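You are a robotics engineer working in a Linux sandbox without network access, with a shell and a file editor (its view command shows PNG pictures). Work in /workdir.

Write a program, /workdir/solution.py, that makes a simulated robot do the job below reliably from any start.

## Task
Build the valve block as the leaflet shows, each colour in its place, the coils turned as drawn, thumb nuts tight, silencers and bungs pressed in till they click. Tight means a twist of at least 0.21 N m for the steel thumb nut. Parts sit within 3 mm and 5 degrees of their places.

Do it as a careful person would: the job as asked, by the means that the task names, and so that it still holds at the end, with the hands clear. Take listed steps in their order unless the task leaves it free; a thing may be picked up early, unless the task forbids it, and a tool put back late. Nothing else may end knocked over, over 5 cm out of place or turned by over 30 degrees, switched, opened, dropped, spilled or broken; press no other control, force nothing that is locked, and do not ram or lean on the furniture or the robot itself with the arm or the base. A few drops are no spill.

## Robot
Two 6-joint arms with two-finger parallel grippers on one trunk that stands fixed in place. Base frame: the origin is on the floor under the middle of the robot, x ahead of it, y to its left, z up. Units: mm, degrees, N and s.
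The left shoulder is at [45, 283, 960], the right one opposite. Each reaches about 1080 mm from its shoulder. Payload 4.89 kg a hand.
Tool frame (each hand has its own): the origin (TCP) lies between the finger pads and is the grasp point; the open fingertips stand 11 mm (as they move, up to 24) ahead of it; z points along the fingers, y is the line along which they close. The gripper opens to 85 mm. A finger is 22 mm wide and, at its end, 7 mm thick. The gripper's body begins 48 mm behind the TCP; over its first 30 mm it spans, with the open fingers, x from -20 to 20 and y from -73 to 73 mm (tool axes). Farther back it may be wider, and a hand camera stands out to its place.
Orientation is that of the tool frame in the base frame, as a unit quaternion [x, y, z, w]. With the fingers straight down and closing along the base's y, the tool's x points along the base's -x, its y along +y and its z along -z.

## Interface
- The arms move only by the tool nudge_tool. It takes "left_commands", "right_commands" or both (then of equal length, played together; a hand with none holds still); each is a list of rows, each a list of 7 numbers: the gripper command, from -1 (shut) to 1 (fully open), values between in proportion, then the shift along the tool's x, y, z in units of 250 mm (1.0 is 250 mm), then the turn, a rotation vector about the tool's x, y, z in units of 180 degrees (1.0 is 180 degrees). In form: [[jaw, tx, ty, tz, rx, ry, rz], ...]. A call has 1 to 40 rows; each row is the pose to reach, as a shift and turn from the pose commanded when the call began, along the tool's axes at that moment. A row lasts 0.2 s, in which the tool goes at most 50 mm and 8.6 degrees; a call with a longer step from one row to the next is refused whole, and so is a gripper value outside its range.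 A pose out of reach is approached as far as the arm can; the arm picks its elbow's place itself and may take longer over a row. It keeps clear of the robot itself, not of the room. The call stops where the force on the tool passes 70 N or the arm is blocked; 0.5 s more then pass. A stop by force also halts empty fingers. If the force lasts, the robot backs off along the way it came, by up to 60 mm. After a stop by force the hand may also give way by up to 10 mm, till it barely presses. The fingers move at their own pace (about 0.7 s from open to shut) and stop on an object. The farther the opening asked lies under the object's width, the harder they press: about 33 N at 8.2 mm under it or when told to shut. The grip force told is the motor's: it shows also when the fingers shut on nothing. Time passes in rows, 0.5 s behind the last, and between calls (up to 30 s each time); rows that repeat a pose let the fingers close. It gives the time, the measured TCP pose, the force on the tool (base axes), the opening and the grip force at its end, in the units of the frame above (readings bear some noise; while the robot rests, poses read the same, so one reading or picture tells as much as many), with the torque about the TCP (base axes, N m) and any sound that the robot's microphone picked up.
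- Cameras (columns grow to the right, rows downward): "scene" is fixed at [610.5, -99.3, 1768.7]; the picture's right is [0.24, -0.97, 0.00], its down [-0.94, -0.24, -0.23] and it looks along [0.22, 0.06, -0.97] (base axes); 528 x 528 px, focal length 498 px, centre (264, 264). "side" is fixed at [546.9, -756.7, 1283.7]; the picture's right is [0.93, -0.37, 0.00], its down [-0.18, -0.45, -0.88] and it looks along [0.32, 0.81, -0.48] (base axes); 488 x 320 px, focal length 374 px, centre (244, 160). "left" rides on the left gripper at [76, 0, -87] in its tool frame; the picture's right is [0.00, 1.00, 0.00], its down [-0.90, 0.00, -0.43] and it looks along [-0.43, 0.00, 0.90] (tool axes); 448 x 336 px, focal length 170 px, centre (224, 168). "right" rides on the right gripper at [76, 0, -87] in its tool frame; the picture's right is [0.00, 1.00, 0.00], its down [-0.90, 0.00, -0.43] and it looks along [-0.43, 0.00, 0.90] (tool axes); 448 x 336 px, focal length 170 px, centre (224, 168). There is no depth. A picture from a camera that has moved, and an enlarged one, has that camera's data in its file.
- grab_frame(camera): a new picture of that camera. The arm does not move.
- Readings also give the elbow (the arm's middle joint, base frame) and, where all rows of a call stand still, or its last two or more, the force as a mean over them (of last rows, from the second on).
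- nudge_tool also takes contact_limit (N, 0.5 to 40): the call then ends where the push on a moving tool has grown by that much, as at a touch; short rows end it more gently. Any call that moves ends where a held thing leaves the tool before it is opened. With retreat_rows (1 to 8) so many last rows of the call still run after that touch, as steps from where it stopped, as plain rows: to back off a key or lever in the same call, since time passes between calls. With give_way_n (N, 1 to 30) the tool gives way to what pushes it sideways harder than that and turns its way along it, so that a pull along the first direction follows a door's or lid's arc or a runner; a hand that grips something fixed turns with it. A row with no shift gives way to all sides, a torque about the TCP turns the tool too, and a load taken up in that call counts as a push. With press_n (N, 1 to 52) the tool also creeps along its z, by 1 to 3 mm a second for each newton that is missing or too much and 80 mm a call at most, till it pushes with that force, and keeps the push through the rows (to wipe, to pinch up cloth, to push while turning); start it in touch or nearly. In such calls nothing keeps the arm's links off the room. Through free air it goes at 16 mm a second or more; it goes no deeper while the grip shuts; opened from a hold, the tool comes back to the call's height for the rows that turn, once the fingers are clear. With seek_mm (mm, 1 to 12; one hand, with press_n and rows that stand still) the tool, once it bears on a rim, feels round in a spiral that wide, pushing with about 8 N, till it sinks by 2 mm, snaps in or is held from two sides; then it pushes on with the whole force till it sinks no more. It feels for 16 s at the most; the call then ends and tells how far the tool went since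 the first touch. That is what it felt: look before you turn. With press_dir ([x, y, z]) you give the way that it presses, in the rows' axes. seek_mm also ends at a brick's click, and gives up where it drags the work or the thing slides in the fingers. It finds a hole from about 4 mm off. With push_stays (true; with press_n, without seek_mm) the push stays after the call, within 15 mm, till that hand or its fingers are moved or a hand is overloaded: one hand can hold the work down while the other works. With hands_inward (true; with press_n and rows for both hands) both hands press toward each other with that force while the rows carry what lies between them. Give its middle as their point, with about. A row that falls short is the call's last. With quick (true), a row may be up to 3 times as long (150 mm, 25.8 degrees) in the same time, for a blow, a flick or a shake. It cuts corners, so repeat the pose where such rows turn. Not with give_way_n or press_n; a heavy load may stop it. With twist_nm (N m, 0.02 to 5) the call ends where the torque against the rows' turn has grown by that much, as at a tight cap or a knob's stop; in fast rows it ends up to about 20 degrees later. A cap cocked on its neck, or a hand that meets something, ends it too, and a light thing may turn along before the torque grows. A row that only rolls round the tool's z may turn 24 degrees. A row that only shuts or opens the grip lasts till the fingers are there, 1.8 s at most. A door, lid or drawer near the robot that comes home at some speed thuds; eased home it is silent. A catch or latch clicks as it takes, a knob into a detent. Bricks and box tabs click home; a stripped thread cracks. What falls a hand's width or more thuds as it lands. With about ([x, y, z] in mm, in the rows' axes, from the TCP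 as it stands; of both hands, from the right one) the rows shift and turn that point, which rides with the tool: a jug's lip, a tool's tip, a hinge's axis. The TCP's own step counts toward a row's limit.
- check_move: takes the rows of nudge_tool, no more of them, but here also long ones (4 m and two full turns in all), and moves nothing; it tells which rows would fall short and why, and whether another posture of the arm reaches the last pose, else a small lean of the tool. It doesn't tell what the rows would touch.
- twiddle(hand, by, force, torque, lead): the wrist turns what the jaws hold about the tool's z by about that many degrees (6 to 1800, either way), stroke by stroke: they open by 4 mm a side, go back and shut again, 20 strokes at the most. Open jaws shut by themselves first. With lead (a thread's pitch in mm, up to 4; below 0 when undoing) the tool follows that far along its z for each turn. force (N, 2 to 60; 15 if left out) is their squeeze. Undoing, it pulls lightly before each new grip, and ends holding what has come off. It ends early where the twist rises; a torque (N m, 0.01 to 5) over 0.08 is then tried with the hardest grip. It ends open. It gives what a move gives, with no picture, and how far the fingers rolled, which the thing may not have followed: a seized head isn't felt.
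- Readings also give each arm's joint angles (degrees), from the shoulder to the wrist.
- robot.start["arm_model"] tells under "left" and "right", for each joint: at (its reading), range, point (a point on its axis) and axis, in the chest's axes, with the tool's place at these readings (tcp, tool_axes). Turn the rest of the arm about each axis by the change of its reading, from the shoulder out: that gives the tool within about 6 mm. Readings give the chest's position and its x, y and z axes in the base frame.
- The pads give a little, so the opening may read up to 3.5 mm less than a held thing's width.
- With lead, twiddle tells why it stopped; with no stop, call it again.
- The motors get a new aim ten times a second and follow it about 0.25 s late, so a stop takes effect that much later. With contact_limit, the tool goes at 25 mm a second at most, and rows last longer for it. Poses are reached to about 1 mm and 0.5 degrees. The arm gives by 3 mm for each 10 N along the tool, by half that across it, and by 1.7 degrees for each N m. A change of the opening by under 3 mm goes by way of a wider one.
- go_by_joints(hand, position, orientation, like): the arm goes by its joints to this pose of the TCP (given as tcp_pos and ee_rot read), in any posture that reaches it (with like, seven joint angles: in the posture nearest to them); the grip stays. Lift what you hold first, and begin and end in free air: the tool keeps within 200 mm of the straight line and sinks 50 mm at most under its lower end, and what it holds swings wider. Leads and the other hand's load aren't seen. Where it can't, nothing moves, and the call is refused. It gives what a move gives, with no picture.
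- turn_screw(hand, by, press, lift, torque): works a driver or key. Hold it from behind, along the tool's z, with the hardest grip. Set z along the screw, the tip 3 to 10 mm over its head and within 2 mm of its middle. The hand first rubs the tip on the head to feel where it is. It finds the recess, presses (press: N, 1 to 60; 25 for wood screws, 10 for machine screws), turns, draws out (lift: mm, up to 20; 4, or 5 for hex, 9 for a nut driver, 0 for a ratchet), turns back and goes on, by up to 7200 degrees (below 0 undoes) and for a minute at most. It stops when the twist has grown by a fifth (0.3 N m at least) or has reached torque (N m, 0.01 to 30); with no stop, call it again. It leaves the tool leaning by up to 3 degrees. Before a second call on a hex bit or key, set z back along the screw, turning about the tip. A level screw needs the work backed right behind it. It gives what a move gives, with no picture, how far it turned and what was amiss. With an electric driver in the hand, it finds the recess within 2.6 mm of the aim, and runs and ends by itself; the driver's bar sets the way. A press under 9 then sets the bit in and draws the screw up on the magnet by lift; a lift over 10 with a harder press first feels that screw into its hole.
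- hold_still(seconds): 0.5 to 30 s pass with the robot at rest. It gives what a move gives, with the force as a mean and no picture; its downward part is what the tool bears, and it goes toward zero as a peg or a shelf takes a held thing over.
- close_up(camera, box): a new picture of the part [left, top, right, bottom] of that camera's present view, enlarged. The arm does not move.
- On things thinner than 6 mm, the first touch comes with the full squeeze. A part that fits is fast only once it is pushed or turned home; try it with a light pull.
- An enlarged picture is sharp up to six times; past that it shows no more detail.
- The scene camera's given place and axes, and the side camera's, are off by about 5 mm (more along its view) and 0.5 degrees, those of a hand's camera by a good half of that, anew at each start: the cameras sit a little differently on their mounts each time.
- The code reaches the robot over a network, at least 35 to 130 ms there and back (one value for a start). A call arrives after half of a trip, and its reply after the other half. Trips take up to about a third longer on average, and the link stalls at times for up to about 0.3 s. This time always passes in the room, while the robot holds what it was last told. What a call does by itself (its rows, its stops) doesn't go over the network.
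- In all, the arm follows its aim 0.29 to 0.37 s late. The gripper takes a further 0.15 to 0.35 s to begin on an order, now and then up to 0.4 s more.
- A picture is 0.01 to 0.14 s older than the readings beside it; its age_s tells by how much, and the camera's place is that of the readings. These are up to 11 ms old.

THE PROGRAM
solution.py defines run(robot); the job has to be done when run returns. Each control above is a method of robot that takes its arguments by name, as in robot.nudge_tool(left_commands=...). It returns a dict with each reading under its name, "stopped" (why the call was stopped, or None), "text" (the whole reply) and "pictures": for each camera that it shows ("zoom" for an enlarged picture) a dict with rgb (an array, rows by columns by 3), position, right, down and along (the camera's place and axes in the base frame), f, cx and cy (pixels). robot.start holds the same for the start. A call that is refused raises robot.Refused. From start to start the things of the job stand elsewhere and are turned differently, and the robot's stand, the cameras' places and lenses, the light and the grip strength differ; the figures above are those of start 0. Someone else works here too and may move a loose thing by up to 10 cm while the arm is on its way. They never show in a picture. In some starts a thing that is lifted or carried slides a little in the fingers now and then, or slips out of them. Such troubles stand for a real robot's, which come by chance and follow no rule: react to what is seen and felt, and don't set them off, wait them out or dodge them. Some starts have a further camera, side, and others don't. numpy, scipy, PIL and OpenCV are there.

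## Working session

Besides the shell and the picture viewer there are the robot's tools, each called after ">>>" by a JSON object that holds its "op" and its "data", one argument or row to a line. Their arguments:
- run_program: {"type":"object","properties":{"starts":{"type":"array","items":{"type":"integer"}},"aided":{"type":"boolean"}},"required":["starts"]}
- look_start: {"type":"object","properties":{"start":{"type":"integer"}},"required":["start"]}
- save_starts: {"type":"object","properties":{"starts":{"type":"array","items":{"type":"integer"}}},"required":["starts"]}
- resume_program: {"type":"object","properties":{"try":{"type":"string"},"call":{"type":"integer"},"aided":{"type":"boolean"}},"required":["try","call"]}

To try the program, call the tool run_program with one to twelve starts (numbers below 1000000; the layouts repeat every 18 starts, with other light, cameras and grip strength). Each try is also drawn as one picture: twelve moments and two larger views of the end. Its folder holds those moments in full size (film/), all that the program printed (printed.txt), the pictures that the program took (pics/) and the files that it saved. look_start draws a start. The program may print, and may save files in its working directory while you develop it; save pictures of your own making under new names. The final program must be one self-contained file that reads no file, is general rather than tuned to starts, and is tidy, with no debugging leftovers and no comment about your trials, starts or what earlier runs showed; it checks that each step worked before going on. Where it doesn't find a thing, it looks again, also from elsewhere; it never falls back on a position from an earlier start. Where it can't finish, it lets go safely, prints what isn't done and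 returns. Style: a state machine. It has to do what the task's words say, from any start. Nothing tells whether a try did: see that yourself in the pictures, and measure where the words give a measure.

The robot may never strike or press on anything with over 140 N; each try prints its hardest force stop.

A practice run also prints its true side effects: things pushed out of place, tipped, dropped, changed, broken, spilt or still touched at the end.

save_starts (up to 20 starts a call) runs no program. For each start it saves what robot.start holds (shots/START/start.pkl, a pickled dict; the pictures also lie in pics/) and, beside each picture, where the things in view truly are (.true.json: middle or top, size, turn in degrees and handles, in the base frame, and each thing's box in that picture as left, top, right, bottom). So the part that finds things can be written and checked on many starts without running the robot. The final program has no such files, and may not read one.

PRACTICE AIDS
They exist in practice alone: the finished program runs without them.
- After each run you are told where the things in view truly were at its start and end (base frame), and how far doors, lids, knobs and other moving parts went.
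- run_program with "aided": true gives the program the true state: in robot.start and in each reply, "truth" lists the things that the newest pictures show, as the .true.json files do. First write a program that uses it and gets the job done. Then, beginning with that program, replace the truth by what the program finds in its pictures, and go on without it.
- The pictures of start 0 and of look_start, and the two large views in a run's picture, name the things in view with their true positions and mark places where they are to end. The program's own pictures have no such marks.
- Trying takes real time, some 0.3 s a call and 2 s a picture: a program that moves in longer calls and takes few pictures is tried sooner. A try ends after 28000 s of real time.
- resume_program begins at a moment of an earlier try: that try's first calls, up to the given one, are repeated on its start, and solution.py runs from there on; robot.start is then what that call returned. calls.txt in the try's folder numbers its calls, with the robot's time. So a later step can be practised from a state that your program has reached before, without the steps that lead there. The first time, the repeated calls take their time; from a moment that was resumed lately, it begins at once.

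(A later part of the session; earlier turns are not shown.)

```bash
cd /workdir; cat src/c_vision.py
```

```text
# ----------------------------------------------------------------------------
# Pictures
# ----------------------------------------------------------------------------

BENCH_TINT = np.array([-0.195, -0.105])

# Hue range (degrees, in the plane of log red/green and log blue/green) and least saturation.
HUES = {'red': (-34, 15, 0.33), 'orange': (-58, -22, 0.45), 'bronze': (-85, -55, 0.42), 'brass': (-100, -50, 0.3),
        'yellow': (-102, -76, 0.7), 'green': (-172, -120, 0.48), 'blue': (100, 165, 0.36)}


def ramp(values, low, high):
    return np.clip((values - low) / (high - low), 0, 1).astype(np.float32)


def chroma_of(rgb):
    logs = np.log(rgb + 4)
    return np.dstack([logs[..., 0] - logs[..., 1], logs[..., 2] - logs[..., 1]])


def colour_cast(rgb):
    """The camera's tint, taken from the pale green of the bench."""
    smooth = cv2.GaussianBlur(rgb.astype(np.float32), (0, 0), 2)
    chroma = chroma_of(smooth)[(smooth[..., 1] > 50) & (smooth.max(axis=2) < 235)]
    green = chroma[np.abs(chroma.sum(axis=1) - BENCH_TINT.sum()) < 0.13]
    if len(green) < 500:
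        return np.zeros(2)
    middle = np.median(green, axis=0)
    for _ in range(4):
        middle = np.median(chroma[np.linalg.norm(chroma - middle, axis=1) < 0.08], axis=0)
    return middle - BENCH_TINT


def stated_pose(data):
    left, _, right = np.linalg.svd(np.array([data['right'], data['down'], data['along']], float).T)
    pose = shift(*data['position'])
    pose[:3, :3] = left @ right
    return pose


class Picture:
    """An image with its camera's pose. `screens` lists (shape, pose) of what rides in front of the lens."""

    def __init__(self, data, correction, tint, screens=()):
        self.rgb = np.asarray(data['rgb'], np.float32)
        self.stated = stated_pose(data)
        self.pose = self.stated @ correction
        self.focal = float(data['f'])
        self.middle = np.array([data['cx'], data['cy']], float) - 0.5
        self.size = np.array(self.rgb.shape[1::-1])
        self.tint = tint
        self.screens = list(screens)

    @property
    def eye(self):
        return self.pose[:3, 3]

    @cached_property
    def tones(self):
        return cv2.GaussianBlur(16 * np.sqrt(self.rgb + 6), (0, 0), 0.9)

    @cached_property
    def grain(self):
        return max(1.6, float(np.median(np.linalg.norm(self.tones[::3, 2:] - self.tones[::3, :-2], axis=2))))

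    @cached_property
    def colours(self):
        """For each colour name, how much each pixel has that colour (0 to 1)."""
        smooth = cv2.GaussianBlur(self.rgb, (0, 0), 1.0)
        chroma = chroma_of(smooth) - self.tint
        light = smooth.mean(axis=2)
        saturation = np.linalg.norm(chroma, axis=2)
        hue = np.degrees(np.arctan2(chroma[..., 1], chroma[..., 0]))
        lit = ramp(smooth.max(axis=2), 22, 36)
        glare = ramp(smooth.max(axis=2), 240, 252)
        maps = {name: lit * ramp(saturation, least * 0.85, least * 1.15) * ramp(hue, low - 4, low + 4) * ramp(hue, high + 4, high - 4)
                for name, (low, high, least) in HUES.items()}
        greenness = np.minimum(chroma.sum(axis=2) / BENCH_TINT.sum(), chroma[..., 0] / BENCH_TINT[0])
        greenish = lit * (1 - glare) * ramp(greenness, 0.45, 0.7) * ramp(np.linalg.norm(chroma - BENCH_TINT, axis=2), 0.22, 0.15)
        light /= np.median(light[greenish > 0.5]) if greenish.mean() > 0.02 else 130.0
        maps['bench'] = greenish * ramp(light, 0.38, 0.55)
        maps['grey'] = (1 - maps['bench']) * (1 - lit * (1 - greenish) * ramp(saturation, 0.27, 0.4))
        maps['dark'] = maps['grey'] * ramp(light, 1.1, 0.7)
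        maps['pale'] = maps['grey'] * ramp(light, 0.45, 0.85)
        return maps

    def pixels(self, local):
        return local[..., :2] / np.maximum(local[..., 2:], 1.0) * self.focal + self.middle

    def project(self, points):
        return self.pixels(apply(inverse(self.pose), points))

    def rays(self, pixels):
        flat = (np.asarray(pixels, float) - self.middle) / self.focal
        return np.concatenate([flat, np.ones(flat.shape[:-1] + (1,))], axis=-1) @ self.pose[:3, :3].T

    def on_level(self, pixel, height):
        ray = self.rays(pixel)
        return self.eye + ray * (height - self.eye[2]) / min(ray[2], -1e-3)

    def holds(self, pixels, border=0):
        return np.all((pixels >= border) & (pixels <= self.size - 1 - border), axis=-1)

    def scale(self, point):
        """Pixels for each mm at this point."""
        return self.focal / max(20.0, (point - self.eye) @ self.pose[:3, 2])

    def colour_at(self, name, pixels):
        pixels = np.clip(pixels, -9, 9999).astype(np.float32)
        return cv2.remap(self.colours[name], pixels[..., 0], pixels[..., 1], cv2.INTER_LINEAR)

    def trace(self, shape, pose, rays):
        return cast(shape, apply(inverse(pose), self.eye), rays @ pose[:3, :3])

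    def cover(self, others, rays):
        """Along each ray, where it first meets a screen or one of the other (shape, pose)."""
        return cover([*self.screens, *others], self.eye, rays)

    def shows(self, solid, pose, others):
        """Whether the solid lies in the picture, with most of it in open view."""
        points = apply(pose, 0.8 * solid.corners + 0.2 * solid.centre)
        return bool(self.holds(self.project(points), 4).all() and np.mean(self.cover(others, points - self.eye) > 1) > 0.55)


def level_grid(centre, reach, step):
    """A square of level points round the centre; rows run along y, columns along x."""
    line = np.arange(-int(reach / step), int(reach / step) + 1) * step
    xs, ys = np.meshgrid(line, line)
    return np.dstack([xs, ys, np.zeros(xs.shape)]) + centre


# ----------------------------------------------------------------------------
# Fitting a shape's edges to a picture
# ----------------------------------------------------------------------------


class EdgeMatch:
    """Pairs points on a shape's visible edges with the picture's edges within `window` mm."""

    def __init__(self, picture, shape, pose, window, others=()):
        self.picture = picture
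        eye = apply(inverse(pose), picture.eye)
        scale = picture.scale(apply(pose, shape[0].centre))
        outlines = [solid.outline(eye, max(1.5, 4 / scale)) for solid in shape]
        points, tangents, weights = (np.concatenate(column) for column in zip(*outlines))
        world = apply(pose, points)
        pixels = picture.project(world)
        shown = (picture.holds(pixels, 3) & (cast(shape, eye, points - eye)[0] > 0.997)
                 & (picture.cover(others, world - picture.eye) > 0.995))
        points, tangents, weights, pixels = points[shown], tangents[shown], weights[shown], pixels[shown]
        self.expected = float(weights.sum())
        self.reach = int(max(2, round(window * scale)))
        self.tolerance = max(1.0, 0.4 * scale)
        self.points, self.weights, self.targets = points, weights, pixels
        self.normals = unit(picture.project(apply(pose, points + 0.1 * tangents)) - pixels)[:, ::-1] * (-1, 1)
        if len(points):
            self._search()

    def _search(self):
        steps = np.arange(-self.reach - 2, self.reach + 3)
        lines = (self.targets[:, None] + self.normals[:, None] * steps[:, None]).astype(np.float32)
        profile = cv2.remap(self.picture.tones, lines[..., 0], lines[..., 1], cv2.INTER_LINEAR,
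                            borderMode=cv2.BORDER_REPLICATE)
        contrast = np.linalg.norm(profile[:, 2:] - profile[:, :-2], axis=2)
        before, here, after = contrast[:, :-2], contrast[:, 1:-1], contrast[:, 2:]
        peaks = (here > before) & (here >= after) & (here > 2.8 * self.picture.grain)
        merit = np.where(peaks, np.sqrt(here) * np.exp(-(steps[2:-2] / self.reach) ** 2), 0)
        best = np.arange(len(merit)), merit.argmax(axis=1)
        bend = np.minimum(before[best] - 2 * here[best] + after[best], -1e-6)
        offset = steps[2:-2][best[1]] + np.clip(0.5 * (before[best] - after[best]) / bend, -1, 1)
        self.targets = self.targets + self.normals * offset[:, None]
        self.found = self.weights * peaks[best]
        self.weights = self.found * np.minimum(1, here[best] / 25)

    def errors(self, in_camera):
        return np.sum((self.picture.pixels(apply(in_camera, self.points)) - self.targets) * self.normals, axis=1)

    def share(self, pose):
        """The part of the shape's visible edges that the picture confirms."""
        if self.expected < 8:
            return 0.0
        close = np.abs(self.errors(inverse(self.picture.pose) @ pose)) < self.tolerance
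        return float(self.found[close].sum() / self.expected)


def solve(matches, in_camera, values, spread, rounds=3):
    """Robust least squares on edge matches; `in_camera(match, values)` is the shape's pose in that camera."""
    def errors(trial):
        return np.concatenate([match.errors(in_camera(match, trial)) for match in matches])

    weights = np.concatenate([match.weights for match in matches])
    slack = np.concatenate([np.full(len(match.weights), max(0.7, match.reach / 4)) for match in matches])
    spread = np.asarray(spread, float)
    free = np.flatnonzero(spread)
    values = np.array(values, float)
    for _ in range(rounds):
        error = errors(values)
        slopes = np.array([(errors(values + 0.01 * np.eye(len(values))[i]) - error) / 0.01 for i in free])
        weighted = slopes * weights / (slack ** 2 + error ** 2) / 4
        prior = spread[free] ** -2
        values[free] -= np.linalg.solve(weighted @ slopes.T + np.diag(prior), weighted @ error + prior * values[free])
    return values


def refine(picture, shape, pose, spread, windows, others=(), axes=None):
    """Fits the pose; `spread` is the doubt in shift and turn along `axes` (the base's if None).

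    Gives the pose and the share of the edges that match.
    """
    pivot = shift(*apply(pose, shape[0].centre))
    if axes is not None:
        pivot[:3, :3] = axes[:3, :3]
    ahead, behind = inverse(picture.pose) @ pivot, inverse(pivot) @ pose
    values = np.zeros(6)
    for window in windows:
        match = EdgeMatch(picture, shape, pose, window, others)
        if match.expected < 8:
            return pose, 0.0
        values = solve([match], lambda _, trial: ahead @ twist(trial) @ behind, values, spread)
        pose = pivot @ twist(values) @ behind
    return pose, match.share(pose)


ON_LEVEL = (5, 5, 0, 0, 0, 10)


def level_spread(kind, pose):
    return ON_LEVEL if kind.symmetry or abs(pose[2, 2]) < 0.9 else ON_LEVEL[:5] + (0,)


# ----------------------------------------------------------------------------
# Finding things
# ----------------------------------------------------------------------------


def find_slabs(picture, colour, size, centre, reach, yaws=range(0, 180, 3), others=(), count=1):
    """Poses of the level rectangles of this colour that stand out best from the bench round them."""
    step = 2.5
    grid = level_grid(centre, reach, step)
    pixels = picture.project(grid)
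    open_view = picture.holds(pixels) & np.isinf(picture.cover(others, grid.reshape(-1, 3) - picture.eye)).reshape(grid.shape[:2])
    inside = (2 * picture.colour_at(colour, pixels) - 1) * open_view
    outside = (2 * picture.colour_at('bench', pixels) - 1) * open_view if colour == 'grey' else -inside
    half = np.array(size) / 2
    patch = level_grid(np.zeros(3), np.hypot(*half) + 18, step)
    best, best_yaw = np.full(inside.shape, -np.inf), np.zeros(inside.shape)
    for yaw in yaws:
        beyond = (np.abs(apply(turn(z=-yaw), patch)[..., :2]) - half).max(axis=2)
        slab, ring = beyond <= 0, (beyond > 0) & (beyond < 14)
        score = sum(cv2.filter2D(image, -1, (mask / mask.sum()).astype(np.float32), borderType=cv2.BORDER_CONSTANT)
                    for image, mask in ((inside, slab), (outside, ring)))
        best_yaw[score > best] = yaw
        best = np.maximum(best, score)
    peaks = sorted(zip(*np.nonzero((best == ndimage.maximum_filter(best, 21)) & (best > 0.4))), key=lambda at: -best[at])
    return [shift(*grid[at]) @ turn(z=best_yaw[at]) for at in peaks[:count]]


def best_fit(picture, shape, guesses, spread, windows, others=()):
    fits = [refine(picture, shape, guess, spread, windows, others) for guess in guesses]
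    return max(fits, key=lambda fit: fit[1], default=(None, 0.0))


def block_guesses(picture, centre, reach, yaws=range(0, 180, 3), count=1):
    plate = BLOCK[0]
    slabs = find_slabs(picture, 'grey', np.ptp(plate.corners, axis=0)[:2], centre + (0, 0, PLATE_TOP), reach, yaws, count=count)
    return [[slab @ turn(z=way) @ shift(0, -plate.centre[1], -PLATE_TOP) for way in (0, 180)] for slab in slabs]


def find_leaflet(picture, block):
    """The leaflet stands behind the block: a board with bench before and beside its foot."""
    along, up = np.linspace(-200, 200, 17), np.linspace(0.03, 0.4, 6)
    slope = LEAFLET[0].corners[2] * (0, 1, 1)
    board = [(x, 0, 0) + slope * rise for x in along for rise in (0.02, 0.5, 0.95)]
    board += [(x, 0, 0) + slope * rise for x in (-204, 204) for rise in up]
    bench = [(x, -8, 0) for x in along] + [(x, 0, 0) + slope * rise for x in (-220, 220) for rise in up]
    spots = apply(block, level_grid(np.array([0, 300, 0]), 300, 6).reshape(-1, 1, 3))
    guesses = []
    for yaw in yaw_of(block) + np.arange(-30, 31, 2):
        on_board, on_bench = (picture.project(spots + apply(turn(z=yaw), points)) for points in (board, bench))
        score = picture.colour_at('bench', on_bench).mean(axis=1) - 2 * picture.colour_at('bench', on_board).mean(axis=1)
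        score += picture.colour_at('pale', on_board).mean(axis=1)
        guesses.append((score.max(), shift(*spots[score.argmax(), 0]) @ turn(z=yaw)))
    score, pose = max(guesses, key=lambda guess: guess[0])
    return refine(picture, LEAFLET, pose, (5, 5, 0, 0, 0, 2), (8, 6, 4))[0] if score > 0.8 else None


class Patch:
    """A coarse grid of pixels round a point, on which shapes are compared with the picture's colours."""

    def __init__(self, picture, kind, point, others):
        self.picture, self.kind = picture, kind
        radius = kind.radius
        cell = max(0.9, radius / 45, min(radius / 22, 1.6))
        self.step = cell * picture.scale(point)
        self.slide = int(12 / cell)
        line = np.arange(-int(1.2 * radius / cell) - self.slide - 3, int(1.2 * radius / cell) + self.slide + 4)
        self.grid = np.dstack(np.meshgrid(line, line)) * self.step + picture.project(point)
        self.rays = picture.rays(self.grid).reshape(-1, 3)
        cover = picture.cover(others, self.rays).reshape(self.grid.shape[:2])
        self.empty = picture.holds(self.grid) & np.isinf(cover)
        self.shown = picture.holds(self.grid) & (cover > picture.focal / picture.scale(point))
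        telling = self.empty if kind.colour == 'grey' else self.shown
        self.evidence = {solid.colour: (2 * picture.colour_at(solid.colour, self.grid) - 1) * telling
                         for solid in kind.shape if solid.colour}
        self.spill = picture.colour_at(kind.colour, self.grid) * self.empty

    def compare(self, pose, slide=0):
        """The best agreement (1: perfect) within `slide` cells, and the pose moved there."""
        index = self.picture.trace(self.kind.shape, pose, self.rays)[1].reshape(self.grid.shape[:2])
        body = (index >= 0).astype(np.uint8)
        inner = np.s_[slide:len(index) - slide, slide:len(index) - slide]

        def overlap(image, mask):
            return cv2.matchTemplate(image, mask[inner].astype(np.float32), cv2.TM_CCORR)

        score = -overlap(self.spill, cv2.dilate(body, np.ones((7, 7))) - cv2.dilate(body, np.ones((3, 3))))
        index[cv2.erode(body, np.ones((3, 3))) == 0] = -1
        whole = seen = 1.0
        for number, solid in enumerate(self.kind.shape):
            if solid.colour:
                mask = index == number
                score += overlap(self.evidence[solid.colour], mask)
                whole, seen = whole + mask.sum(), seen + (mask & self.shown).sum()
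        row, column = np.unravel_index(score.argmax(), score.shape)
        centre = apply(pose, self.kind.centre)
        pixel = self.picture.project(centre) + (np.array([column, row]) - slide) * self.step
        moved = shift(*(self.picture.on_level(pixel, centre[2]) - centre)) @ pose if slide else pose
        return float(score.max() / max(seen, 0.6 * whole)), moved


@dataclass(eq=False)
class Sighting:
    kind: Kind
    pose: np.ndarray
    colours: float
    edges: float

    @property
    def score(self):
        return self.colours + self.edges

    @property
    def sure(self):
        return self.colours > 0.45 and self.edges > 0.5 and self.score > (1.35 if self.kind.colour == 'grey' else 1.15)

    @property
    def centre(self):
        return apply(self.pose, self.kind.centre)


def lying(kind, attitude, yaw, point, level):
    """The pose of a part that rests on this level with its centre over the point."""
    pose = turn(z=yaw) @ attitude
    centre = apply(pose, kind.centre)
    return shift(point[0] - centre[0], point[1] - centre[1], level - apply(pose, kind.corners)[:, 2].min()) @ pose


def identify(picture, kind, guesses, others):
    """Tries these rough poses of one part and gives the best sighting."""
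    patch = Patch(picture, kind, apply(guesses[0], kind.centre), others)
    rough = sorted((patch.compare(guess, patch.slide) for guess in guesses), key=lambda found: -found[0])
    sightings = [Sighting(kind, rough[0][1], rough[0][0], 0.0)]
    for agreement, pose in rough[:4]:
        if agreement > max(0.25, rough[0][0] - 0.2):
            pose, edges = refine(picture, kind.shape, pose, level_spread(kind, pose), (4, 3, 2, 1.2, 1), others)
            sightings.append(Sighting(kind, pose, patch.compare(pose)[0], edges))
    return max(sightings, key=lambda sighting: sighting.score)


def seeds(picture, colour, grid, allowed, others, size):
    """Points of the level grid at which a patch of this colour, `size` cells wide, is seen."""
    pixels = picture.project(grid)
    amount = picture.colour_at(colour, pixels) * allowed
    marked = amount > 0.2
    amount[marked] *= np.isinf(picture.cover(others, grid[marked] - picture.eye))
    amount = cv2.GaussianBlur(amount, (0, 0), size / 3)
    labels, count = ndimage.label((amount >= ndimage.maximum_filter(amount, int(size))) & (amount > 0.35))
    return [grid[labels == label].mean(axis=0) for label in range(1, count + 1)]


def turned_copies(kind, pose):
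    """The pose, and the part turned on the spot to all the headings in which it looks different."""
    if kind is BAR or not kind.symmetry and abs(pose[2, 2]) > 0.9:
        return [pose]
    centre = apply(pose, kind.centre)
    return [shift(*centre) @ turn(z=yaw) @ shift(*-centre) @ pose for yaw in range(0, 360, 15)]


def misfit(kind, pose, wanted):
    """How far the part is off sideways, at its worst corner."""
    return float(np.linalg.norm((apply(pose, kind.corners) - apply(wanted, kind.corners))[:, :2], axis=1).max())


def locate_in_hand(picture, kind, tool, held):
    """The pose of a held part, which may have slid and turned between the pads; None if it is not seen."""
    expected, round_part = tool @ held, not kind.symmetry
    pose, share = refine(picture, kind.shape, expected, (1, 1, 0, 0, 0, 0 if round_part else 1), (2, 1.5, 1, 0.7))
    steady = misfit(kind, pose, expected) < 2.5
    pads = tool @ shift(z=12)
    slides = itertools.product((0, -5, 5), (0, -5, 5, 10), (0, -12, 12, -25, 25))
    guesses = [pads @ twist((x, 0, z, 0, angle, 0)) @ inverse(pads) @ expected for x, z, angle in slides]
    fits = [refine(picture, kind.shape, guess, (3, 0.7, 3, 0, 8, 0 if round_part else 0.5), (4, 3, 2, 1.2, 0.7), axes=tool)
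            for guess in guesses[:1 if steady and share > 0.75 else None]]
    slid_pose, slid_share = max(fits, key=lambda fit: fit[1])
    if slid_share > share + 0.1 or not steady:
        pose, share = slid_pose, slid_share
    return pose if share > 0.4 else None


def locate_block(camera, centre, reach):
    for guesses in block_guesses(camera.overview(), centre, reach, count=3):
        picture = camera.close_up(apply(guesses[0], BLOCK[0].centre), 340)
        pose, share = best_fit(picture, BLOCK, guesses, (8, 8, 0, 0, 0, 3), (8, 6, 4, 3))
        pose, share = refine(picture, BLOCK, pose, (8, 8, 8, 0, 0, 3), (4, 3, 2, 1.5))
        if share > 0.55:
            return shift(*picture.on_level(picture.project(pose[:3, 3]), centre[2])) @ turn(z=yaw_of(pose))
    return None


def locate_rack(camera, overview, block, others):
    size = np.ptp(corners_of(RACK), axis=0)[:2] * 0.95
    for slab in find_slabs(overview, 'grey', size, block[:3, 3] + (0, 0, RACK_TOP), 600, others=others, count=3):
        guesses = [slab @ shift(x, 0, -RACK_TOP) for x in (0, -8, 8)]
        pose, share = best_fit(camera.close_up(slab[:3, 3], 300), RACK, guesses, ON_LEVEL, (6, 4, 3, 2), others)
        if share > 0.5:
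            return pose
    return None


def fit_hand_camera(pictures, block):
    """From views of the block: the correction to the camera's stated pose, and the block's pose."""
    def in_camera(match, trial):
        return inverse(match.picture.stated @ twist(trial[:6])) @ block @ twist(trial[6:])

    matches = []
    for picture in pictures:
        guesses = [block @ shift(x, y) for x in (0, -12, 12) for y in (0, -12, 12)]
        pose, share = best_fit(picture, BLOCK, guesses, (10, 10, 4, 0.4, 0.4, 2), (10, 7, 4, 2, 1.5))
        if share > 0.45:
            matches.append(EdgeMatch(picture, BLOCK, pose, 1.5))
    if len(matches) < 3:
        raise Setback('the hand camera does not make out the block')
    values, spread = np.zeros(12), (4, 4, 4, 0.4, 0.4, 0.4, 30, 30, 0.5, 0, 0, 3)
    for window in (2, 1.5, 1.2):
        values = solve(matches, in_camera, values, spread, rounds=8)
        poses = [match.picture.pose @ in_camera(match, values) for match in matches]
        matches = [EdgeMatch(match.picture, BLOCK, pose, window) for match, pose in zip(matches, poses)]
    if np.median([match.share(pose) for match, pose in zip(matches, poses)]) < 0.45:
        raise Setback('the views of the block disagree')
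    return twist(values[:6]), block @ twist(values[6:])
```

```bash
cd /workdir; cat src/d_robot.py src/e_cell.py
```

```text
# ----------------------------------------------------------------------------
# The robot
# ----------------------------------------------------------------------------


class Camera:
    def __init__(self, robot, name):
        self.robot, self.name = robot, name
        self.frame = robot.grab_frame(camera=name)['pictures'][name]
        self.tint = colour_cast(np.asarray(self.frame['rgb']))
        self.correction = np.eye(4)

    def stated(self):
        return stated_pose(self.frame)

    def screens(self):
        return []

    def overview(self):
        data = self.robot.grab_frame(camera=self.name)['pictures'][self.name]
        self.tint = colour_cast(np.asarray(data['rgb']))
        return Picture(data, self.correction, self.tint, self.screens())

    def align_to(self, block):
        """Corrects the camera's pose so that it sees the block where it is."""
        picture = self.close_up(apply(block, BLOCK[0].centre), 340)
        guesses = [block @ shift(x, y) for x in (0, -12, 12) for y in (0, -12, 12)]
        seen, share = best_fit(picture, BLOCK, guesses, (10, 10, 10, 0, 0, 1), (10, 7, 4, 2, 1.5))
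        if share > 0.5:
            self.correction = inverse(picture.stated) @ block @ inverse(seen) @ picture.pose

    def close_up(self, point, span):
        """A picture that is `span` mm high at this point."""
        size = np.array(np.shape(self.frame['rgb'])[1::-1])
        local = apply(inverse(self.stated() @ self.correction), point)
        scale = self.frame['f'] / max(local[2], 20)
        extent = size * np.clip(span * scale / size[1], 1 / 6, 1)
        corner = np.clip(local[:2] * scale + (size - extent) / 2, 0, size - extent)
        reply = self.robot.close_up(camera=self.name, box=np.r_[corner, np.minimum(corner + extent, size)].tolist())
        return Picture(reply['pictures']['zoom'], self.correction, self.tint, self.screens())


class HandCamera(Camera):
    MOUNT = shift(76, 0, -87) @ turn(y=-25.5) @ turn(z=90)

    def __init__(self, arm):
        super().__init__(arm.robot, arm.name)
        self.arm = arm

    def stated(self):
        return self.arm.pose @ self.MOUNT

    def screens(self):
        return [(gripper_shape(self.arm.width), self.arm.pose)]


FINGERS_DOWN = turn(y=180)
UPPER_ARM, FOREARM, WRIST_ASIDE, WRIST_AHEAD, HAND_LENGTH = 425.0, 392.0, 134.0, 100.0, 242.0
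FULL_STRETCH, LINK_RADIUS = 815.0, 46.0
ROW_MM, ROW_DEGREES = 45.0, 8.0


def steps_between(start, goal, step):
    """Poses on the straight way to the goal, at most `step` mm and one row's turn apart."""
    change = inverse(start) @ goal
    six = np.r_[change[:3, 3], rotation_vector(change)]
    count = int(max(np.linalg.norm(six[:3]) / step, np.linalg.norm(six[3:]) / ROW_DEGREES)) + 1
    return [start @ twist(six * number / count) for number in range(1, count + 1)]


class Arm:
    """One arm with its gripper and camera. `aim` is the pose that it was last told to take."""

    def __init__(self, robot, name):
        self.robot, self.name = robot, name
        self.side = 1 if name == 'left' else -1
        self.shoulder = np.array([60.0, 420.0 * self.side, 960.0])
        self.home = shift(330, 330 * self.side, 1060) @ FINGERS_DOWN
        self.reading = robot.hold_still(seconds=0.5)
        self.aim, self.aim_known = self.pose, False
        self.opening = min(self.width, FULL_OPENING)
        self.camera = HandCamera(self)
        self.block = None

    @property
    def pose(self):
        pose = shift(*self.reading[self.name + '_tcp_pos'])
        pose[:3, :3] = Rotation.from_quat(self.reading[self.name + '_ee_rot']).as_matrix()
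        return pose

    @property
    def width(self):
        return float(self.reading[self.name + '_grip_width'])

    @property
    def at_home(self):
        return np.linalg.norm(self.pose[:3, 3] - self.home[:3, 3]) < 10

    def posture(self, pose):
        """Heading, the forearm's end (out and up from the shoulder), and the wrist's pitch, lean and roll."""
        wrist = apply(pose, (0, 0, -HAND_LENGTH)) - self.shoulder
        out = np.sqrt(max(wrist[0] ** 2 + wrist[1] ** 2 - WRIST_ASIDE ** 2, 1.0))
        heading = np.degrees(np.arctan2(wrist[1], wrist[0]) + self.side * np.arctan2(WRIST_ASIDE, out))
        pitch, lean, roll = Rotation.from_matrix((turn(z=-heading) @ pose @ FINGERS_DOWN)[:3, :3]).as_euler('YXZ', degrees=True)
        end = np.array([out, 0, wrist[2]]) - apply(turn(y=pitch), (WRIST_AHEAD, 0, 0))
        return np.array([heading, end[0], end[2], pitch, lean, roll])

    def pose_at(self, posture):
        heading, out, up, pitch, lean, roll = posture
        return (shift(*self.shoulder) @ turn(z=heading) @ shift(out, -self.side * WRIST_ASIDE, up) @ turn(y=pitch)
                @ shift(x=WRIST_AHEAD) @ turn(x=lean) @ shift(z=-HAND_LENGTH) @ turn(z=roll) @ FINGERS_DOWN)

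    def within_reach(self, pose):
        """The pose, drawn in towards the shoulder if it lies beyond the arm's length."""
        posture = self.posture(pose)
        posture[1] = min(posture[1], np.sqrt(FULL_STRETCH ** 2 - posture[2] ** 2) - 0.01)
        return self.pose_at(posture)

    def strain(self, pose):
        """How awkward the pose is for this arm; inf if it is out of reach."""
        _, out, up, pitch, lean, roll = self.posture(pose)
        stretch = np.hypot(out, up)
        if not (stretch < FULL_STRETCH and out > 120 and -75 < pitch < 40 and abs(lean) < 55 and abs(roll) < 165):
            return np.inf
        return float(np.maximum(0, [(stretch - 785) / 15, (220 - out) / 60, (abs(roll) - 110) / 40, pitch / 40]).sum())

    def links(self, pose):
        """Centres of balls that enclose the wrist and the forearm."""
        heading, out, up = self.posture(pose)[:3]
        stretch = np.hypot(out, up)
        bend = np.arccos(np.clip((stretch ** 2 + UPPER_ARM ** 2 - FOREARM ** 2) / (2 * stretch * UPPER_ARM), -1, 1))
        elbow = apply(turn(y=-np.degrees(np.arctan2(up, out) + bend)), (UPPER_ARM, 0, 0))
        elbow, end, outer, inner = apply(shift(*self.shoulder) @ turn(z=heading),
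                                         [elbow] + [(out, self.side * aside, up) for aside in (-7, 15, -WRIST_ASIDE - 15)])
        flange, wrist = apply(pose, [(0, 0, -175), (0, 0, -HAND_LENGTH)])
        return np.vstack([np.linspace(*ends) for ends in ((elbow, end, 12), (outer, inner, 7), (inner, wrist, 4), (wrist, flange, 4))])

    def _rows(self, poses, **options):
        changes = [inverse(self.aim) @ pose for pose in poses]
        rows = [np.r_[2 * self.opening / FULL_OPENING - 1, change[:3, 3] / 250, rotation_vector(change) / 180].tolist()
                for change in changes]
        self.reading = self.robot.nudge_tool(**{self.name + '_commands': rows}, **options)
        self.aim = poses[-1]

    def _lose_aim(self, height_only=False):
        self.aim = shift(z=self.pose[2, 3] - self.aim[2, 3]) @ self.aim if height_only else self.pose
        self.aim_known = False

    def follow(self, poses):
        """Goes through these poses in free air."""
        for first in range(0, len(poses), 20):
            self._rows(poses[first:first + 20])
            if self.reading['stopped'] or np.linalg.norm(self.pose[:3, 3] - self.aim[:3, 3]) > 25:
                self._lose_aim()
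                raise Setback(f"the {self.name} arm stopped short: {self.reading['stopped'] or 'out of reach'}")

    def land(self, goal):
        """Goes to the goal and ends with short downward rows, which the arm follows most exactly."""
        self.follow(steps_between(self.aim, shift(z=5) @ goal, 25) + [shift(z=2.5) @ goal, goal])

    def lift(self, height, gently=15.0):
        """Rises straight up, slowly at first."""
        clear = shift(z=min(height, gently)) @ self.aim
        way = steps_between(self.aim, clear, 5) + steps_between(clear, shift(z=height) @ self.aim, 35)
        self.follow([self.within_reach(pose) for pose in way])

    def feel(self, goal, limit):
        """Sinks towards a goal below till it touches; tells by how much it stayed short."""
        slow = shift(z=min((self.aim[2, 3] - goal[2, 3]) / 2, 30)) @ goal
        self._rows(steps_between(self.aim, slow, 6) + steps_between(slow, goal, 2.6), contact_limit=limit)
        if self.reading['stopped']:
            self._lose_aim(height_only=True)
        return self.pose[2, 3] - goal[2, 3]

    def press(self, force, rows=6, **options):
        """Presses straight down, then eases off; tells whether a click was heard."""
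        down = (-self.aim[2, :3]).tolist()
        self._rows([self.aim] * rows, press_n=force, press_dir=down, **options)
        clicked = self.heard_click()
        if force > 4:
            self._rows([self.aim] * 5, press_n=1.5, press_dir=down)
        self._lose_aim(height_only=True)
        return clicked

    def heard_click(self):
        return any(line.startswith('heard') and ('snap' in line or 'click' in line) for line in self.reading['text'].splitlines())

    def wait(self):
        self.reading = self.robot.hold_still(seconds=1)

    def grip(self, opening):
        self.opening = min(opening, FULL_OPENING)
        self._rows([self.aim])

    def renew_aim(self):
        """In free air, makes the commanded pose equal to `aim` again after a touch."""
        if not self.aim_known:
            self.reading = self.robot.go_by_joints(
                hand=self.name, position=self.aim[:3, 3].tolist(), orientation=Rotation.from_matrix(self.aim[:3, :3]).as_quat().tolist(),
                like=self.reading[self.name + '_joint angles'])
            self.aim_known = True

    def screw(self, degrees, torque):
        """Runs the held nut down; tells how far it turned and whether the torque was reached."""
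        self.reading = self.robot.twiddle(hand=self.name, by=degrees, torque=torque, lead=THREAD_PITCH)
        self.opening = self.width
        self._lose_aim()
        return self.reading['fingers rolled'], 'rose to the torque' in (self.reading['stopped'] or '')


# ----------------------------------------------------------------------------
# What is known about the bench and the things on it
# ----------------------------------------------------------------------------


class Obstacles:
    def __init__(self, things, level=-np.inf):
        self.level = level
        self.solids = [(solid, inverse(pose)) for shape, pose in things for solid in shape]
        corners = [apply(pose, solid.corners) for shape, pose in things for solid in shape]
        self.lows = np.reshape([points.min(axis=0) for points in corners], (-1, 3))
        self.highs = np.reshape([points.max(axis=0) for points in corners], (-1, 3))

    def clearance(self, points, enough):
        """The least distance of the points from anything, up to `enough`."""
        least = min(enough, points[:, 2].min() - self.level)
        lows, highs = self.lows - enough, self.highs + enough
        for number in np.flatnonzero(np.all((lows < points.max(axis=0)) & (highs > points.min(axis=0)), axis=1)):
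            near = points[np.all((points > lows[number]) & (points < highs[number]), axis=1)]
            solid, to_solid = self.solids[number]
            least = solid.distance(apply(to_solid, near)).min(initial=least)
        return least


@dataclass(eq=False)
class Part:
    kind: Kind
    pose: np.ndarray
    seen: bool = True        # it was there at the last look
    measured: bool = False   # a hand has looked at it from close by

    @property
    def centre(self):
        return apply(self.pose, self.kind.centre)


class Cell:
    MAP_STEP = 5.0

    def __init__(self, block):
        self.block = block
        self.leaflet = self.rack = self.cradle = None
        self.loose, self.fitted = [], []
        self.grid = self.surface = self.room = None
        self.clutter = []

    @property
    def level(self):
        return self.block[2, 3]

    def fixtures(self):
        poses = self.block, self.leaflet, self.rack, self.cradle
        return [(shape, pose) for shape, pose in zip((BLOCK, LEAFLET, RACK, CRADLE), poses) if pose is not None]

    def things(self, but=None, unseen=False):
        return self.fixtures() + [(part.kind.shape, part.pose) for part in self.fitted + self.loose
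                                  if part is not but and (part.seen or unseen)]

    def lacks(self, kind):
        known = sum(part.kind is kind and part.seen for part in self.fitted + self.loose)
        return known < sum(needed is kind for needed, _ in BUILD_ORDER)

    def at_hand(self, kind):
        return [part for part in self.loose if part.kind is kind and part.seen]

    def add(self, sighting):
        """Takes up a sure sighting, in place of a like part that was lost from view."""
        if sighting.sure and self.lacks(sighting.kind):
            lost = [part for part in self.loose if part.kind is sighting.kind and not part.seen]
            if lost:
                self.loose.remove(min(lost, key=lambda part: apart(part.pose, sighting.pose)))
            self.loose.append(Part(sighting.kind, sighting.pose))
            if sighting.kind is BAR and self.cradle is None:
                self.cradle = shift(z=-CRADLE_TOP) @ sighting.pose

    def observe(self, picture, centre, reach):
        """Checks the known parts round this point, and looks there for those that are lacking."""
        for part in self.loose:
            others = self.things(but=part)
            if np.linalg.norm((part.centre - centre)[:2]) < reach and picture.shows(part.kind.shape[0], part.pose, others):
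                sighting = identify(picture, part.kind, turned_copies(part.kind, part.pose), others)
                part.seen = sighting.sure
                part.pose = sighting.pose if sighting.sure else part.pose
        centre = np.r_[centre[:2], self.level]
        self.find_bar(picture, centre, reach)
        self._find_in_rack(picture, centre, reach)
        for colour in dict.fromkeys(kind.colour for kind in KINDS if kind is not BAR):
            self._find_lying(picture, centre, reach, [kind for kind in KINDS if kind.colour == colour])

    def find_bar(self, picture, centre, reach):
        if self.lacks(BAR):
            size = np.ptp(BAR.corners, axis=0)
            for slab in find_slabs(picture, BAR.colour, size[:2], centre + (0, 0, CRADLE_TOP), reach, others=self.fixtures()[:2]):
                cradled = self.cradle is None or apart(slab, self.cradle) < 35
                level = self.level + CRADLE_TOP * cradled
                point = picture.on_level(picture.project(slab[:3, 3]), level + BAR.centre[2])
                self.add(identify(picture, BAR, [lying(BAR, UPRIGHT, yaw_of(slab), point, level)], self.things()))

    def _find_in_rack(self, picture, centre, reach):
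        slots = [] if self.rack is None else [self.rack @ shift(x, 0, RACK_TOP - PIN_LENGTH) for x in RACK_SLOTS]
        for slot in slots:
            if apart(slot, shift(*centre)) < reach and not any(part.seen and apart(part.pose, slot) < 15 for part in self.loose):
                self.add(max((identify(picture, kind, [slot], self.things()) for kind in (SILENCER, BUNG)),
                             key=lambda sighting: sighting.score))

    def _find_lying(self, picture, centre, reach, kinds):
        if not any(map(self.lacks, kinds)):
            return
        step = 2.0
        thickness = min(np.ptp(kind.shape[0].corners[:, 0]) for kind in kinds)
        grid = level_grid(centre + (0, 0, thickness / 2), reach, step)
        allowed = self.look_up(self.surface, grid) & (np.linalg.norm((grid - centre)[..., :2], axis=2) < reach)
        for point in seeds(picture, kinds[0].colour, grid, allowed, self.things(), thickness / step):
            others = self.things()
            if any(map(self.lacks, kinds)) and np.isinf(picture.cover(others, point[None] - picture.eye)[0]):
                sightings = [identify(picture, kind, turned_copies(kind, lying(kind, attitude, 0, point, self.level)), others)
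                             for kind in kinds for attitude in kind.attitudes]
                self.add(max(sightings, key=lambda sighting: sighting.score))

    def map_bench(self, picture):
        """Notes how far the bench goes, where it is bare, and what else stands on it."""
        self.grid = level_grid(self.block[:3, 3], 800, self.MAP_STEP)
        pixels = picture.project(self.grid)
        bare = ndimage.binary_opening(picture.colour_at('bench', pixels) > 0.5, np.ones((3, 3)))
        wide = cv2.findNonZero(ndimage.binary_opening(bare, np.ones((11, 11))).astype(np.uint8))
        if wide is None:
            raise Setback('the bench is not in view')
        top = cv2.fillConvexPoly(np.zeros(bare.shape, np.uint8), cv2.convexHull(wide), 1) > 0
        self.surface = top | ~picture.holds(pixels, 10)
        self.room = ndimage.distance_transform_edt(bare & top) * self.MAP_STEP
        known = np.isfinite(picture.cover(self.things(), self.grid.reshape(-1, 3) - picture.eye)).reshape(bare.shape)
        unknown = ndimage.binary_erosion(top, iterations=4) & ~bare & ~ndimage.binary_dilation(known, iterations=4)
        labels, count = ndimage.label(unknown)
        self.clutter = []
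        for label in range(1, count + 1):
            points = self.grid[labels == label]
            if len(points) > 150:
                (x, y), (length, width), yaw = cv2.minAreaRect(points[:, :2].astype(np.float32))
                lump = box((-length / 2, length / 2), (-width / 2, width / 2), (0, 60))
                self.clutter.append(([lump], shift(x, y, self.level) @ turn(z=yaw)))

    def look_up(self, chart, points):
        cells = np.clip(np.round((points - self.grid[0, 0]) / self.MAP_STEP).astype(int), 0, len(chart) - 1)
        return chart[cells[..., 1], cells[..., 0]]

    def lookouts(self, reach):
        """Points round which circles of this reach cover the bench, beginning where a part was lost."""
        first = next((part.centre for part in reversed(self.loose) if not part.seen), self.block[:3, 3])
        points = level_grid(np.r_[first[:2], self.level], 1100, 1.35 * reach).reshape(-1, 3)
        beside = self.look_up(ndimage.distance_transform_edt(~self.surface), points) * self.MAP_STEP
        points = points[(beside < 0.7 * reach) & (np.linalg.norm(points - self.block[:3, 3], axis=1) < 650)]
        return sorted(points, key=lambda point: np.linalg.norm(point - first))

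    def free_spots(self, radius, shoulders, count=3):
        """Bare places on the bench, near the block and in easy reach of both arms."""
        points = self.grid[::3, ::3][self.room[::3, ::3] > radius]
        for shape, pose in self.things(unseen=True):
            points = points[shape[0].distance(apply(inverse(pose), points)) > radius]
        far = np.max([np.linalg.norm((points - shoulder)[:, :2], axis=1) for shoulder in shoulders], axis=0)
        spots = []
        for point in points[np.argsort(np.linalg.norm(points - self.block[:3, 3], axis=1) + 2 * np.maximum(far - 860, 0))]:
            if len(spots) < count and all(np.linalg.norm(point - spot) > 110 for spot in spots):
                spots.append(point)
        return spots
```

```bash
cd /workdir; cat src/f_plan.py
```

```text
# ----------------------------------------------------------------------------
# Planning grasps, views and ways
# ----------------------------------------------------------------------------

TRAVEL_HEIGHT = STUD_TOP + 20
FINGER_PLAY = 9.0
PUT_DOWN_COST, HOPELESS = 3.0, 40.0


@lru_cache(maxsize=None)
def hand_skin(width):
    return np.vstack([box_skin(spans, 6.0) for spans in gripper_boxes(width)[:-1]]
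                     + [box_skin(spans, 10.0) for spans in gripper_boxes(width)[-1:] + HAND_BOXES])


class Grasp:
    """A grip with the hand tilted by `angle` about the line along which the fingers close."""

    def __init__(self, kind, grip, angle):
        self.kind, self.width, self.cost, self.exact = kind, grip.width, grip.cost, grip.exact
        self.frame = shift(*grip.point) @ turn(z=grip.yaw) @ turn(x=grip.lean) @ turn(y=angle) @ FINGERS_DOWN

    def tool(self, depth):
        """The tool's pose on the part, with the fingertips this far past the grip's point."""
        return self.frame @ shift(z=depth - fingertip(self.width))

    @cached_property
    def skin(self):
        half, tip = self.width / 2, fingertip(self.width)
        shut_tips = [(x, side * y, tip) for x in (-11, -4, 4, 11) for y in (half, half + 7) for side in (-1, 1)]
        return np.vstack([hand_skin(self.width + FINGER_PLAY), shut_tips])

    @cached_property
    def depths(self):
        """The depths, shallowest first, at which the open hand keeps clear of the part itself."""
        part, skin = Obstacles([(self.kind.shape, UPRIGHT)]), hand_skin(self.width + FINGER_PLAY)
        return list(itertools.takewhile(lambda depth: part.clearance(apply(self.tool(depth), skin), 2.5) >= 2.5,
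                                        (-1, 0, 1, 2, 3, 4, 5, 6, 7, 9, 11, 14)))


@lru_cache(maxsize=None)
def grasps_of(kind):
    return [Grasp(kind, grip, angle) for grip in kind.grips for angle in np.arange(-180, 180, 7.5)]


def alike(kind, pose):
    """All poses in which the part looks as it does in this one."""
    return [pose @ turn(z=yaw) for yaw in np.arange(0, 360, kind.symmetry or 15)]


def is_above(pose, tool):
    return apart(pose, tool) < 15 and angle_between(pose, tool) < 12


@dataclass(eq=False)
class Hold:
    """A part's pose at one end of a transfer, and how well the hand fits there."""
    cost: float = np.inf
    pose: np.ndarray = None
    depth: float = 0.0


@dataclass(eq=False)
class Transfer:
    cost: float = np.inf
    arm: Arm = None
    grasp: Grasp = None
    source: np.ndarray = None
    goal: np.ndarray = None
    tool: np.ndarray = None   # the tool's pose in the part's frame
    part: Part = None
    seat: np.ndarray = None   # where the part is bound for; None if it is only moved out of the way
    seats: bool = False       # the goal is that seat, not a place on the bench


class Planner:
    """Plans for the cell as it stands, without the part that is to be moved."""

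    def __init__(self, cell, arms, part=None, to_come=()):
        self.cell, self.arms, self.part = cell, arms, part
        self.things = Obstacles([*cell.things(but=part, unseen=True), *to_come], cell.level)
        self.clutter = Obstacles(cell.clutter)
        self.resting = {arm: Obstacles([([box((-70, 260), (-80, 80), (-420, 30))], other.home)]) for arm, other in zip(arms, arms[::-1])}
        self.holds = {}

    def raised(self, tool, body):
        """The pose lifted till what rides with the tool passes over the block."""
        return shift(z=max(0.0, self.cell.level + TRAVEL_HEIGHT - apply(tool, body)[:, 2].min())) @ tool

    def arm_clearance(self, arm, tool):
        centres = arm.links(tool)
        return min(group.clearance(centres, LINK_RADIUS + 30) for group in (self.things, self.resting[arm])) - LINK_RADIUS

    def clearance(self, arm, tool, body):
        return min(self.arm_clearance(arm, tool),
                   *(group.clearance(apply(tool, body), 30) for group in (self.things, self.resting[arm])))

    def route(self, arm, start, goal, body):
        """Rows from one raised pose to another; where the direct way is not free, the arm draws in."""
        ends = arm.posture(start), arm.posture(goal)
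        needed = min(15, self.clearance(arm, start, body) - 2, self.clearance(arm, goal, body) - 2)
        for draw, rise in ((0, 0), (0.25, 0), (0.5, 40), (1, 80), (0.5, 200)):
            stops = [end + (0, draw * (220 - end[1]), rise, 0, 0, 0) for end in ends] if draw else []
            poses = [start]
            for first, last in zip([ends[0], *stops], [*stops, ends[1]]):
                change = np.abs(last - first)
                count = int(max(np.hypot(16 * change[0], np.hypot(*change[1:3])) / 38, change[[0, 3, 4, 5]].sum() / 7.5)) + 1
                for posture in np.linspace(first, last, count + 1)[1:]:
                    poses += steps_between(poses[-1], arm.within_reach(self.raised(arm.pose_at(posture), body)), ROW_MM)
            if all(self.clearance(arm, pose, body) >= needed for pose in poses):
                return poses[1:]
        raise Setback(f'there is no free way for the {arm.name} arm')

    def views(self, arm, point, distance):
        """Raised tool poses from which the hand's camera looks at the point, with their costs."""
        body = hand_skin(FULL_OPENING)
        for yaw, tilt in itertools.product(range(0, 360, 20), (0, -20, 20, -40)):
            tool = shift(*point) @ turn(z=yaw) @ turn(y=tilt) @ FINGERS_DOWN @ shift(*-apply(HandCamera.MOUNT, (0, 0, distance)))
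            tool = self.raised(tool, body)
            cost = arm.strain(tool) + abs(tilt) / 40
            if cost < np.inf and self.clearance(arm, tool, body) > 18:
                yield cost, tool

    def hold(self, arm, grasp, pose):
        key = arm, grasp, pose.tobytes()
        if key not in self.holds:
            self.holds[key] = self._try_hold(arm, grasp, pose)
        return self.holds[key]

    def _try_hold(self, arm, grasp, pose):
        if arm.strain(pose @ grasp.tool(-1)) == np.inf:
            return Hold()
        free = itertools.takewhile(lambda depth: self.things.clearance(apply(pose @ grasp.tool(depth), grasp.skin), 2) >= 2, grasp.depths)
        for depth in reversed(list(free)):
            tool = pose @ grasp.tool(depth)
            above = self.raised(tool, apply(inverse(tool) @ pose, grasp.kind.corners))
            drawn_in = apart(arm.within_reach(above), above)
            strain = arm.strain(tool) + drawn_in / 3 if drawn_in < 8 else np.inf
            room = self.arm_clearance(arm, tool) if strain < np.inf else 0
            if room > 6:
                skin = apply(tool, grasp.skin)
                cramp = (7 - self.things.clearance(skin + (0, 0, 5), 7)) / 2 + (30 - room) / 12
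                return Hold(strain + cramp + 4 * (self.clutter.clearance(skin, 5) < 5), pose, depth)
        return Hold()

    def best_hold(self, arm, grasp, choices, budget, at_hand=0.0):
        """The cheapest of the (cost, pose) choices; `at_hand` is added unless the hand is over it already."""
        best = Hold(budget)
        for cost, pose in sorted(choices, key=lambda choice: choice[0]):
            if cost >= best.cost:
                break
            hold = self.hold(arm, grasp, pose)
            cost += hold.cost
            if cost < best.cost and at_hand and not is_above(arm.aim, pose @ grasp.tool(hold.depth)):
                cost += at_hand
            if cost < best.cost:
                best = Hold(cost, pose, hold.depth)
        return best if best.pose is not None else Hold()

    def connect(self, grasps, sources, goals, easy_tilt):
        """The cheapest transfer from one of the sources to one of the (cost, pose) goals."""
        def tilt_costs(poses, easy):
            _, across, along = np.einsum('pi,gij->jgp', np.array(poses)[:, 2, :3], frames)
            costs = (np.degrees(np.arccos(np.clip(-along, -1, 1))) / easy) ** 2 + 10 * np.abs(across)
            return np.where((np.abs(across) < 0.3) & (along < -0.45), costs, np.inf)

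        frames = np.array([grasp.frame[:3, :3] for grasp in grasps])
        goal_costs, goals = zip(*goals)
        pick_costs = tilt_costs(sources, 35) + [[grasp.cost] for grasp in grasps]
        put_costs = tilt_costs(goals, easy_tilt) + goal_costs
        least = pick_costs.min(axis=1) + put_costs.min(axis=1)
        best = Transfer(HOPELESS)
        for number in np.argsort(least):
            if least[number] >= best.cost:
                break
            grasp = grasps[number]
            for arm in self.arms:
                budget = best.cost - 0.3 * arm.at_home
                pick = self.best_hold(arm, grasp, zip(pick_costs[number], sources), budget - put_costs[number].min(), at_hand=1.5)
                put = self.best_hold(arm, grasp, zip(put_costs[number], goals), budget - pick.cost)
                depth = min(pick.depth, put.depth)
                cost = 0.3 * arm.at_home + pick.cost + put.cost + max(0, 6 - depth) / 6
                if cost < best.cost:
                    best = Transfer(cost, arm, grasp, pick.pose, put.pose, grasp.tool(depth), self.part)
        return best if best.arm else Transfer()

    def to_seat(self, pose, seat):
        kind = self.part.kind
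        grasps = [grasp for grasp in grasps_of(kind) if grasp.exact]
        transfer = self.connect(grasps, alike(kind, pose), [(0, goal) for goal in alike(kind, seat)], kind.easy_tilt)
        transfer.seats = True
        return transfer

    def resting_poses(self, attitudes):
        kind = self.part.kind
        radius = np.linalg.norm((kind.corners - kind.centre)[:, :2], axis=1).max()
        shoulders = [arm.shoulder for arm in self.arms]
        spots = self.cell.free_spots(radius + 45, shoulders) or self.cell.free_spots(radius + 15, shoulders)
        return [pose for spot in spots for attitude in attitudes
                for pose in turned_copies(kind, lying(kind, attitude, 0, spot, self.cell.level))[::2]]

    def to_bench(self, seat, attitudes):
        """A transfer to a free place, from which the part can be taken to its seat (if one is given)."""
        kind, goals = self.part.kind, []
        for pose in self.resting_poses(attitudes):
            onward = 0 if seat is None else self.to_seat(pose, seat).cost
            goals += [(PUT_DOWN_COST + onward, goal) for goal in alike(kind, pose) if onward < np.inf]
        return self.connect(grasps_of(kind), alike(kind, self.part.pose), goals, 45) if goals else Transfer()

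    def next_transfer(self, seat):
        """Straight to the seat if that is easy, else to the bench."""
        best = Transfer() if seat is None else self.to_seat(self.part.pose, seat)
        for worth_trying, attitudes in ((PUT_DOWN_COST + 4, self.part.kind.attitudes[:1]), (HOPELESS, self.part.kind.attitudes[1:])):
            if best.cost > worth_trying:
                best = cheapest([best, self.to_bench(seat, attitudes)])
        best.seat = seat
        return best


def cheapest(transfers):
    return min(transfers, key=lambda transfer: transfer.cost, default=Transfer())


def rescue_transfer(cell, arms):
    """Moves a part away from the block while it can, if what is fitted before it would wall it in."""
    steps = BUILD_ORDER[len(cell.fitted):]
    for part in cell.loose:
        if part.seen and BLOCK[0].distance(apply(inverse(cell.block), part.centre)) < 45:
            last = max(number for number, (kind, _) in enumerate(steps) if kind is part.kind)
            to_come = [(kind.shape, cell.block @ seat) for kind, seat in steps[:last]]
            later = Planner(cell, arms, part, to_come).next_transfer(None)
            if later.cost > PUT_DOWN_COST + 5:
                now = Planner(cell, arms, part).next_transfer(None)
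                if now.cost < later.cost - 1:
                    return now
    return None


def choose_transfer(cell, arms, kind, seat):
    """The next transfer on the way to fitting a part of this kind."""
    parts = cell.at_hand(kind)
    transfer = rescue_transfer(cell, arms) or cheapest(Planner(cell, arms, part).next_transfer(seat) for part in parts)
    if not transfer.arm:
        in_the_way = [other for other in cell.loose if other.seen and other not in parts and not other.kind.clicks
                      and any(apart(other.pose, part.pose) < 110 for part in parts)]
        transfer = cheapest(Planner(cell, arms, part).next_transfer(None) for part in in_the_way)
    if not transfer.arm:
        raise Setback(f'no hand can get at the {kind.name}')
    return transfer
```

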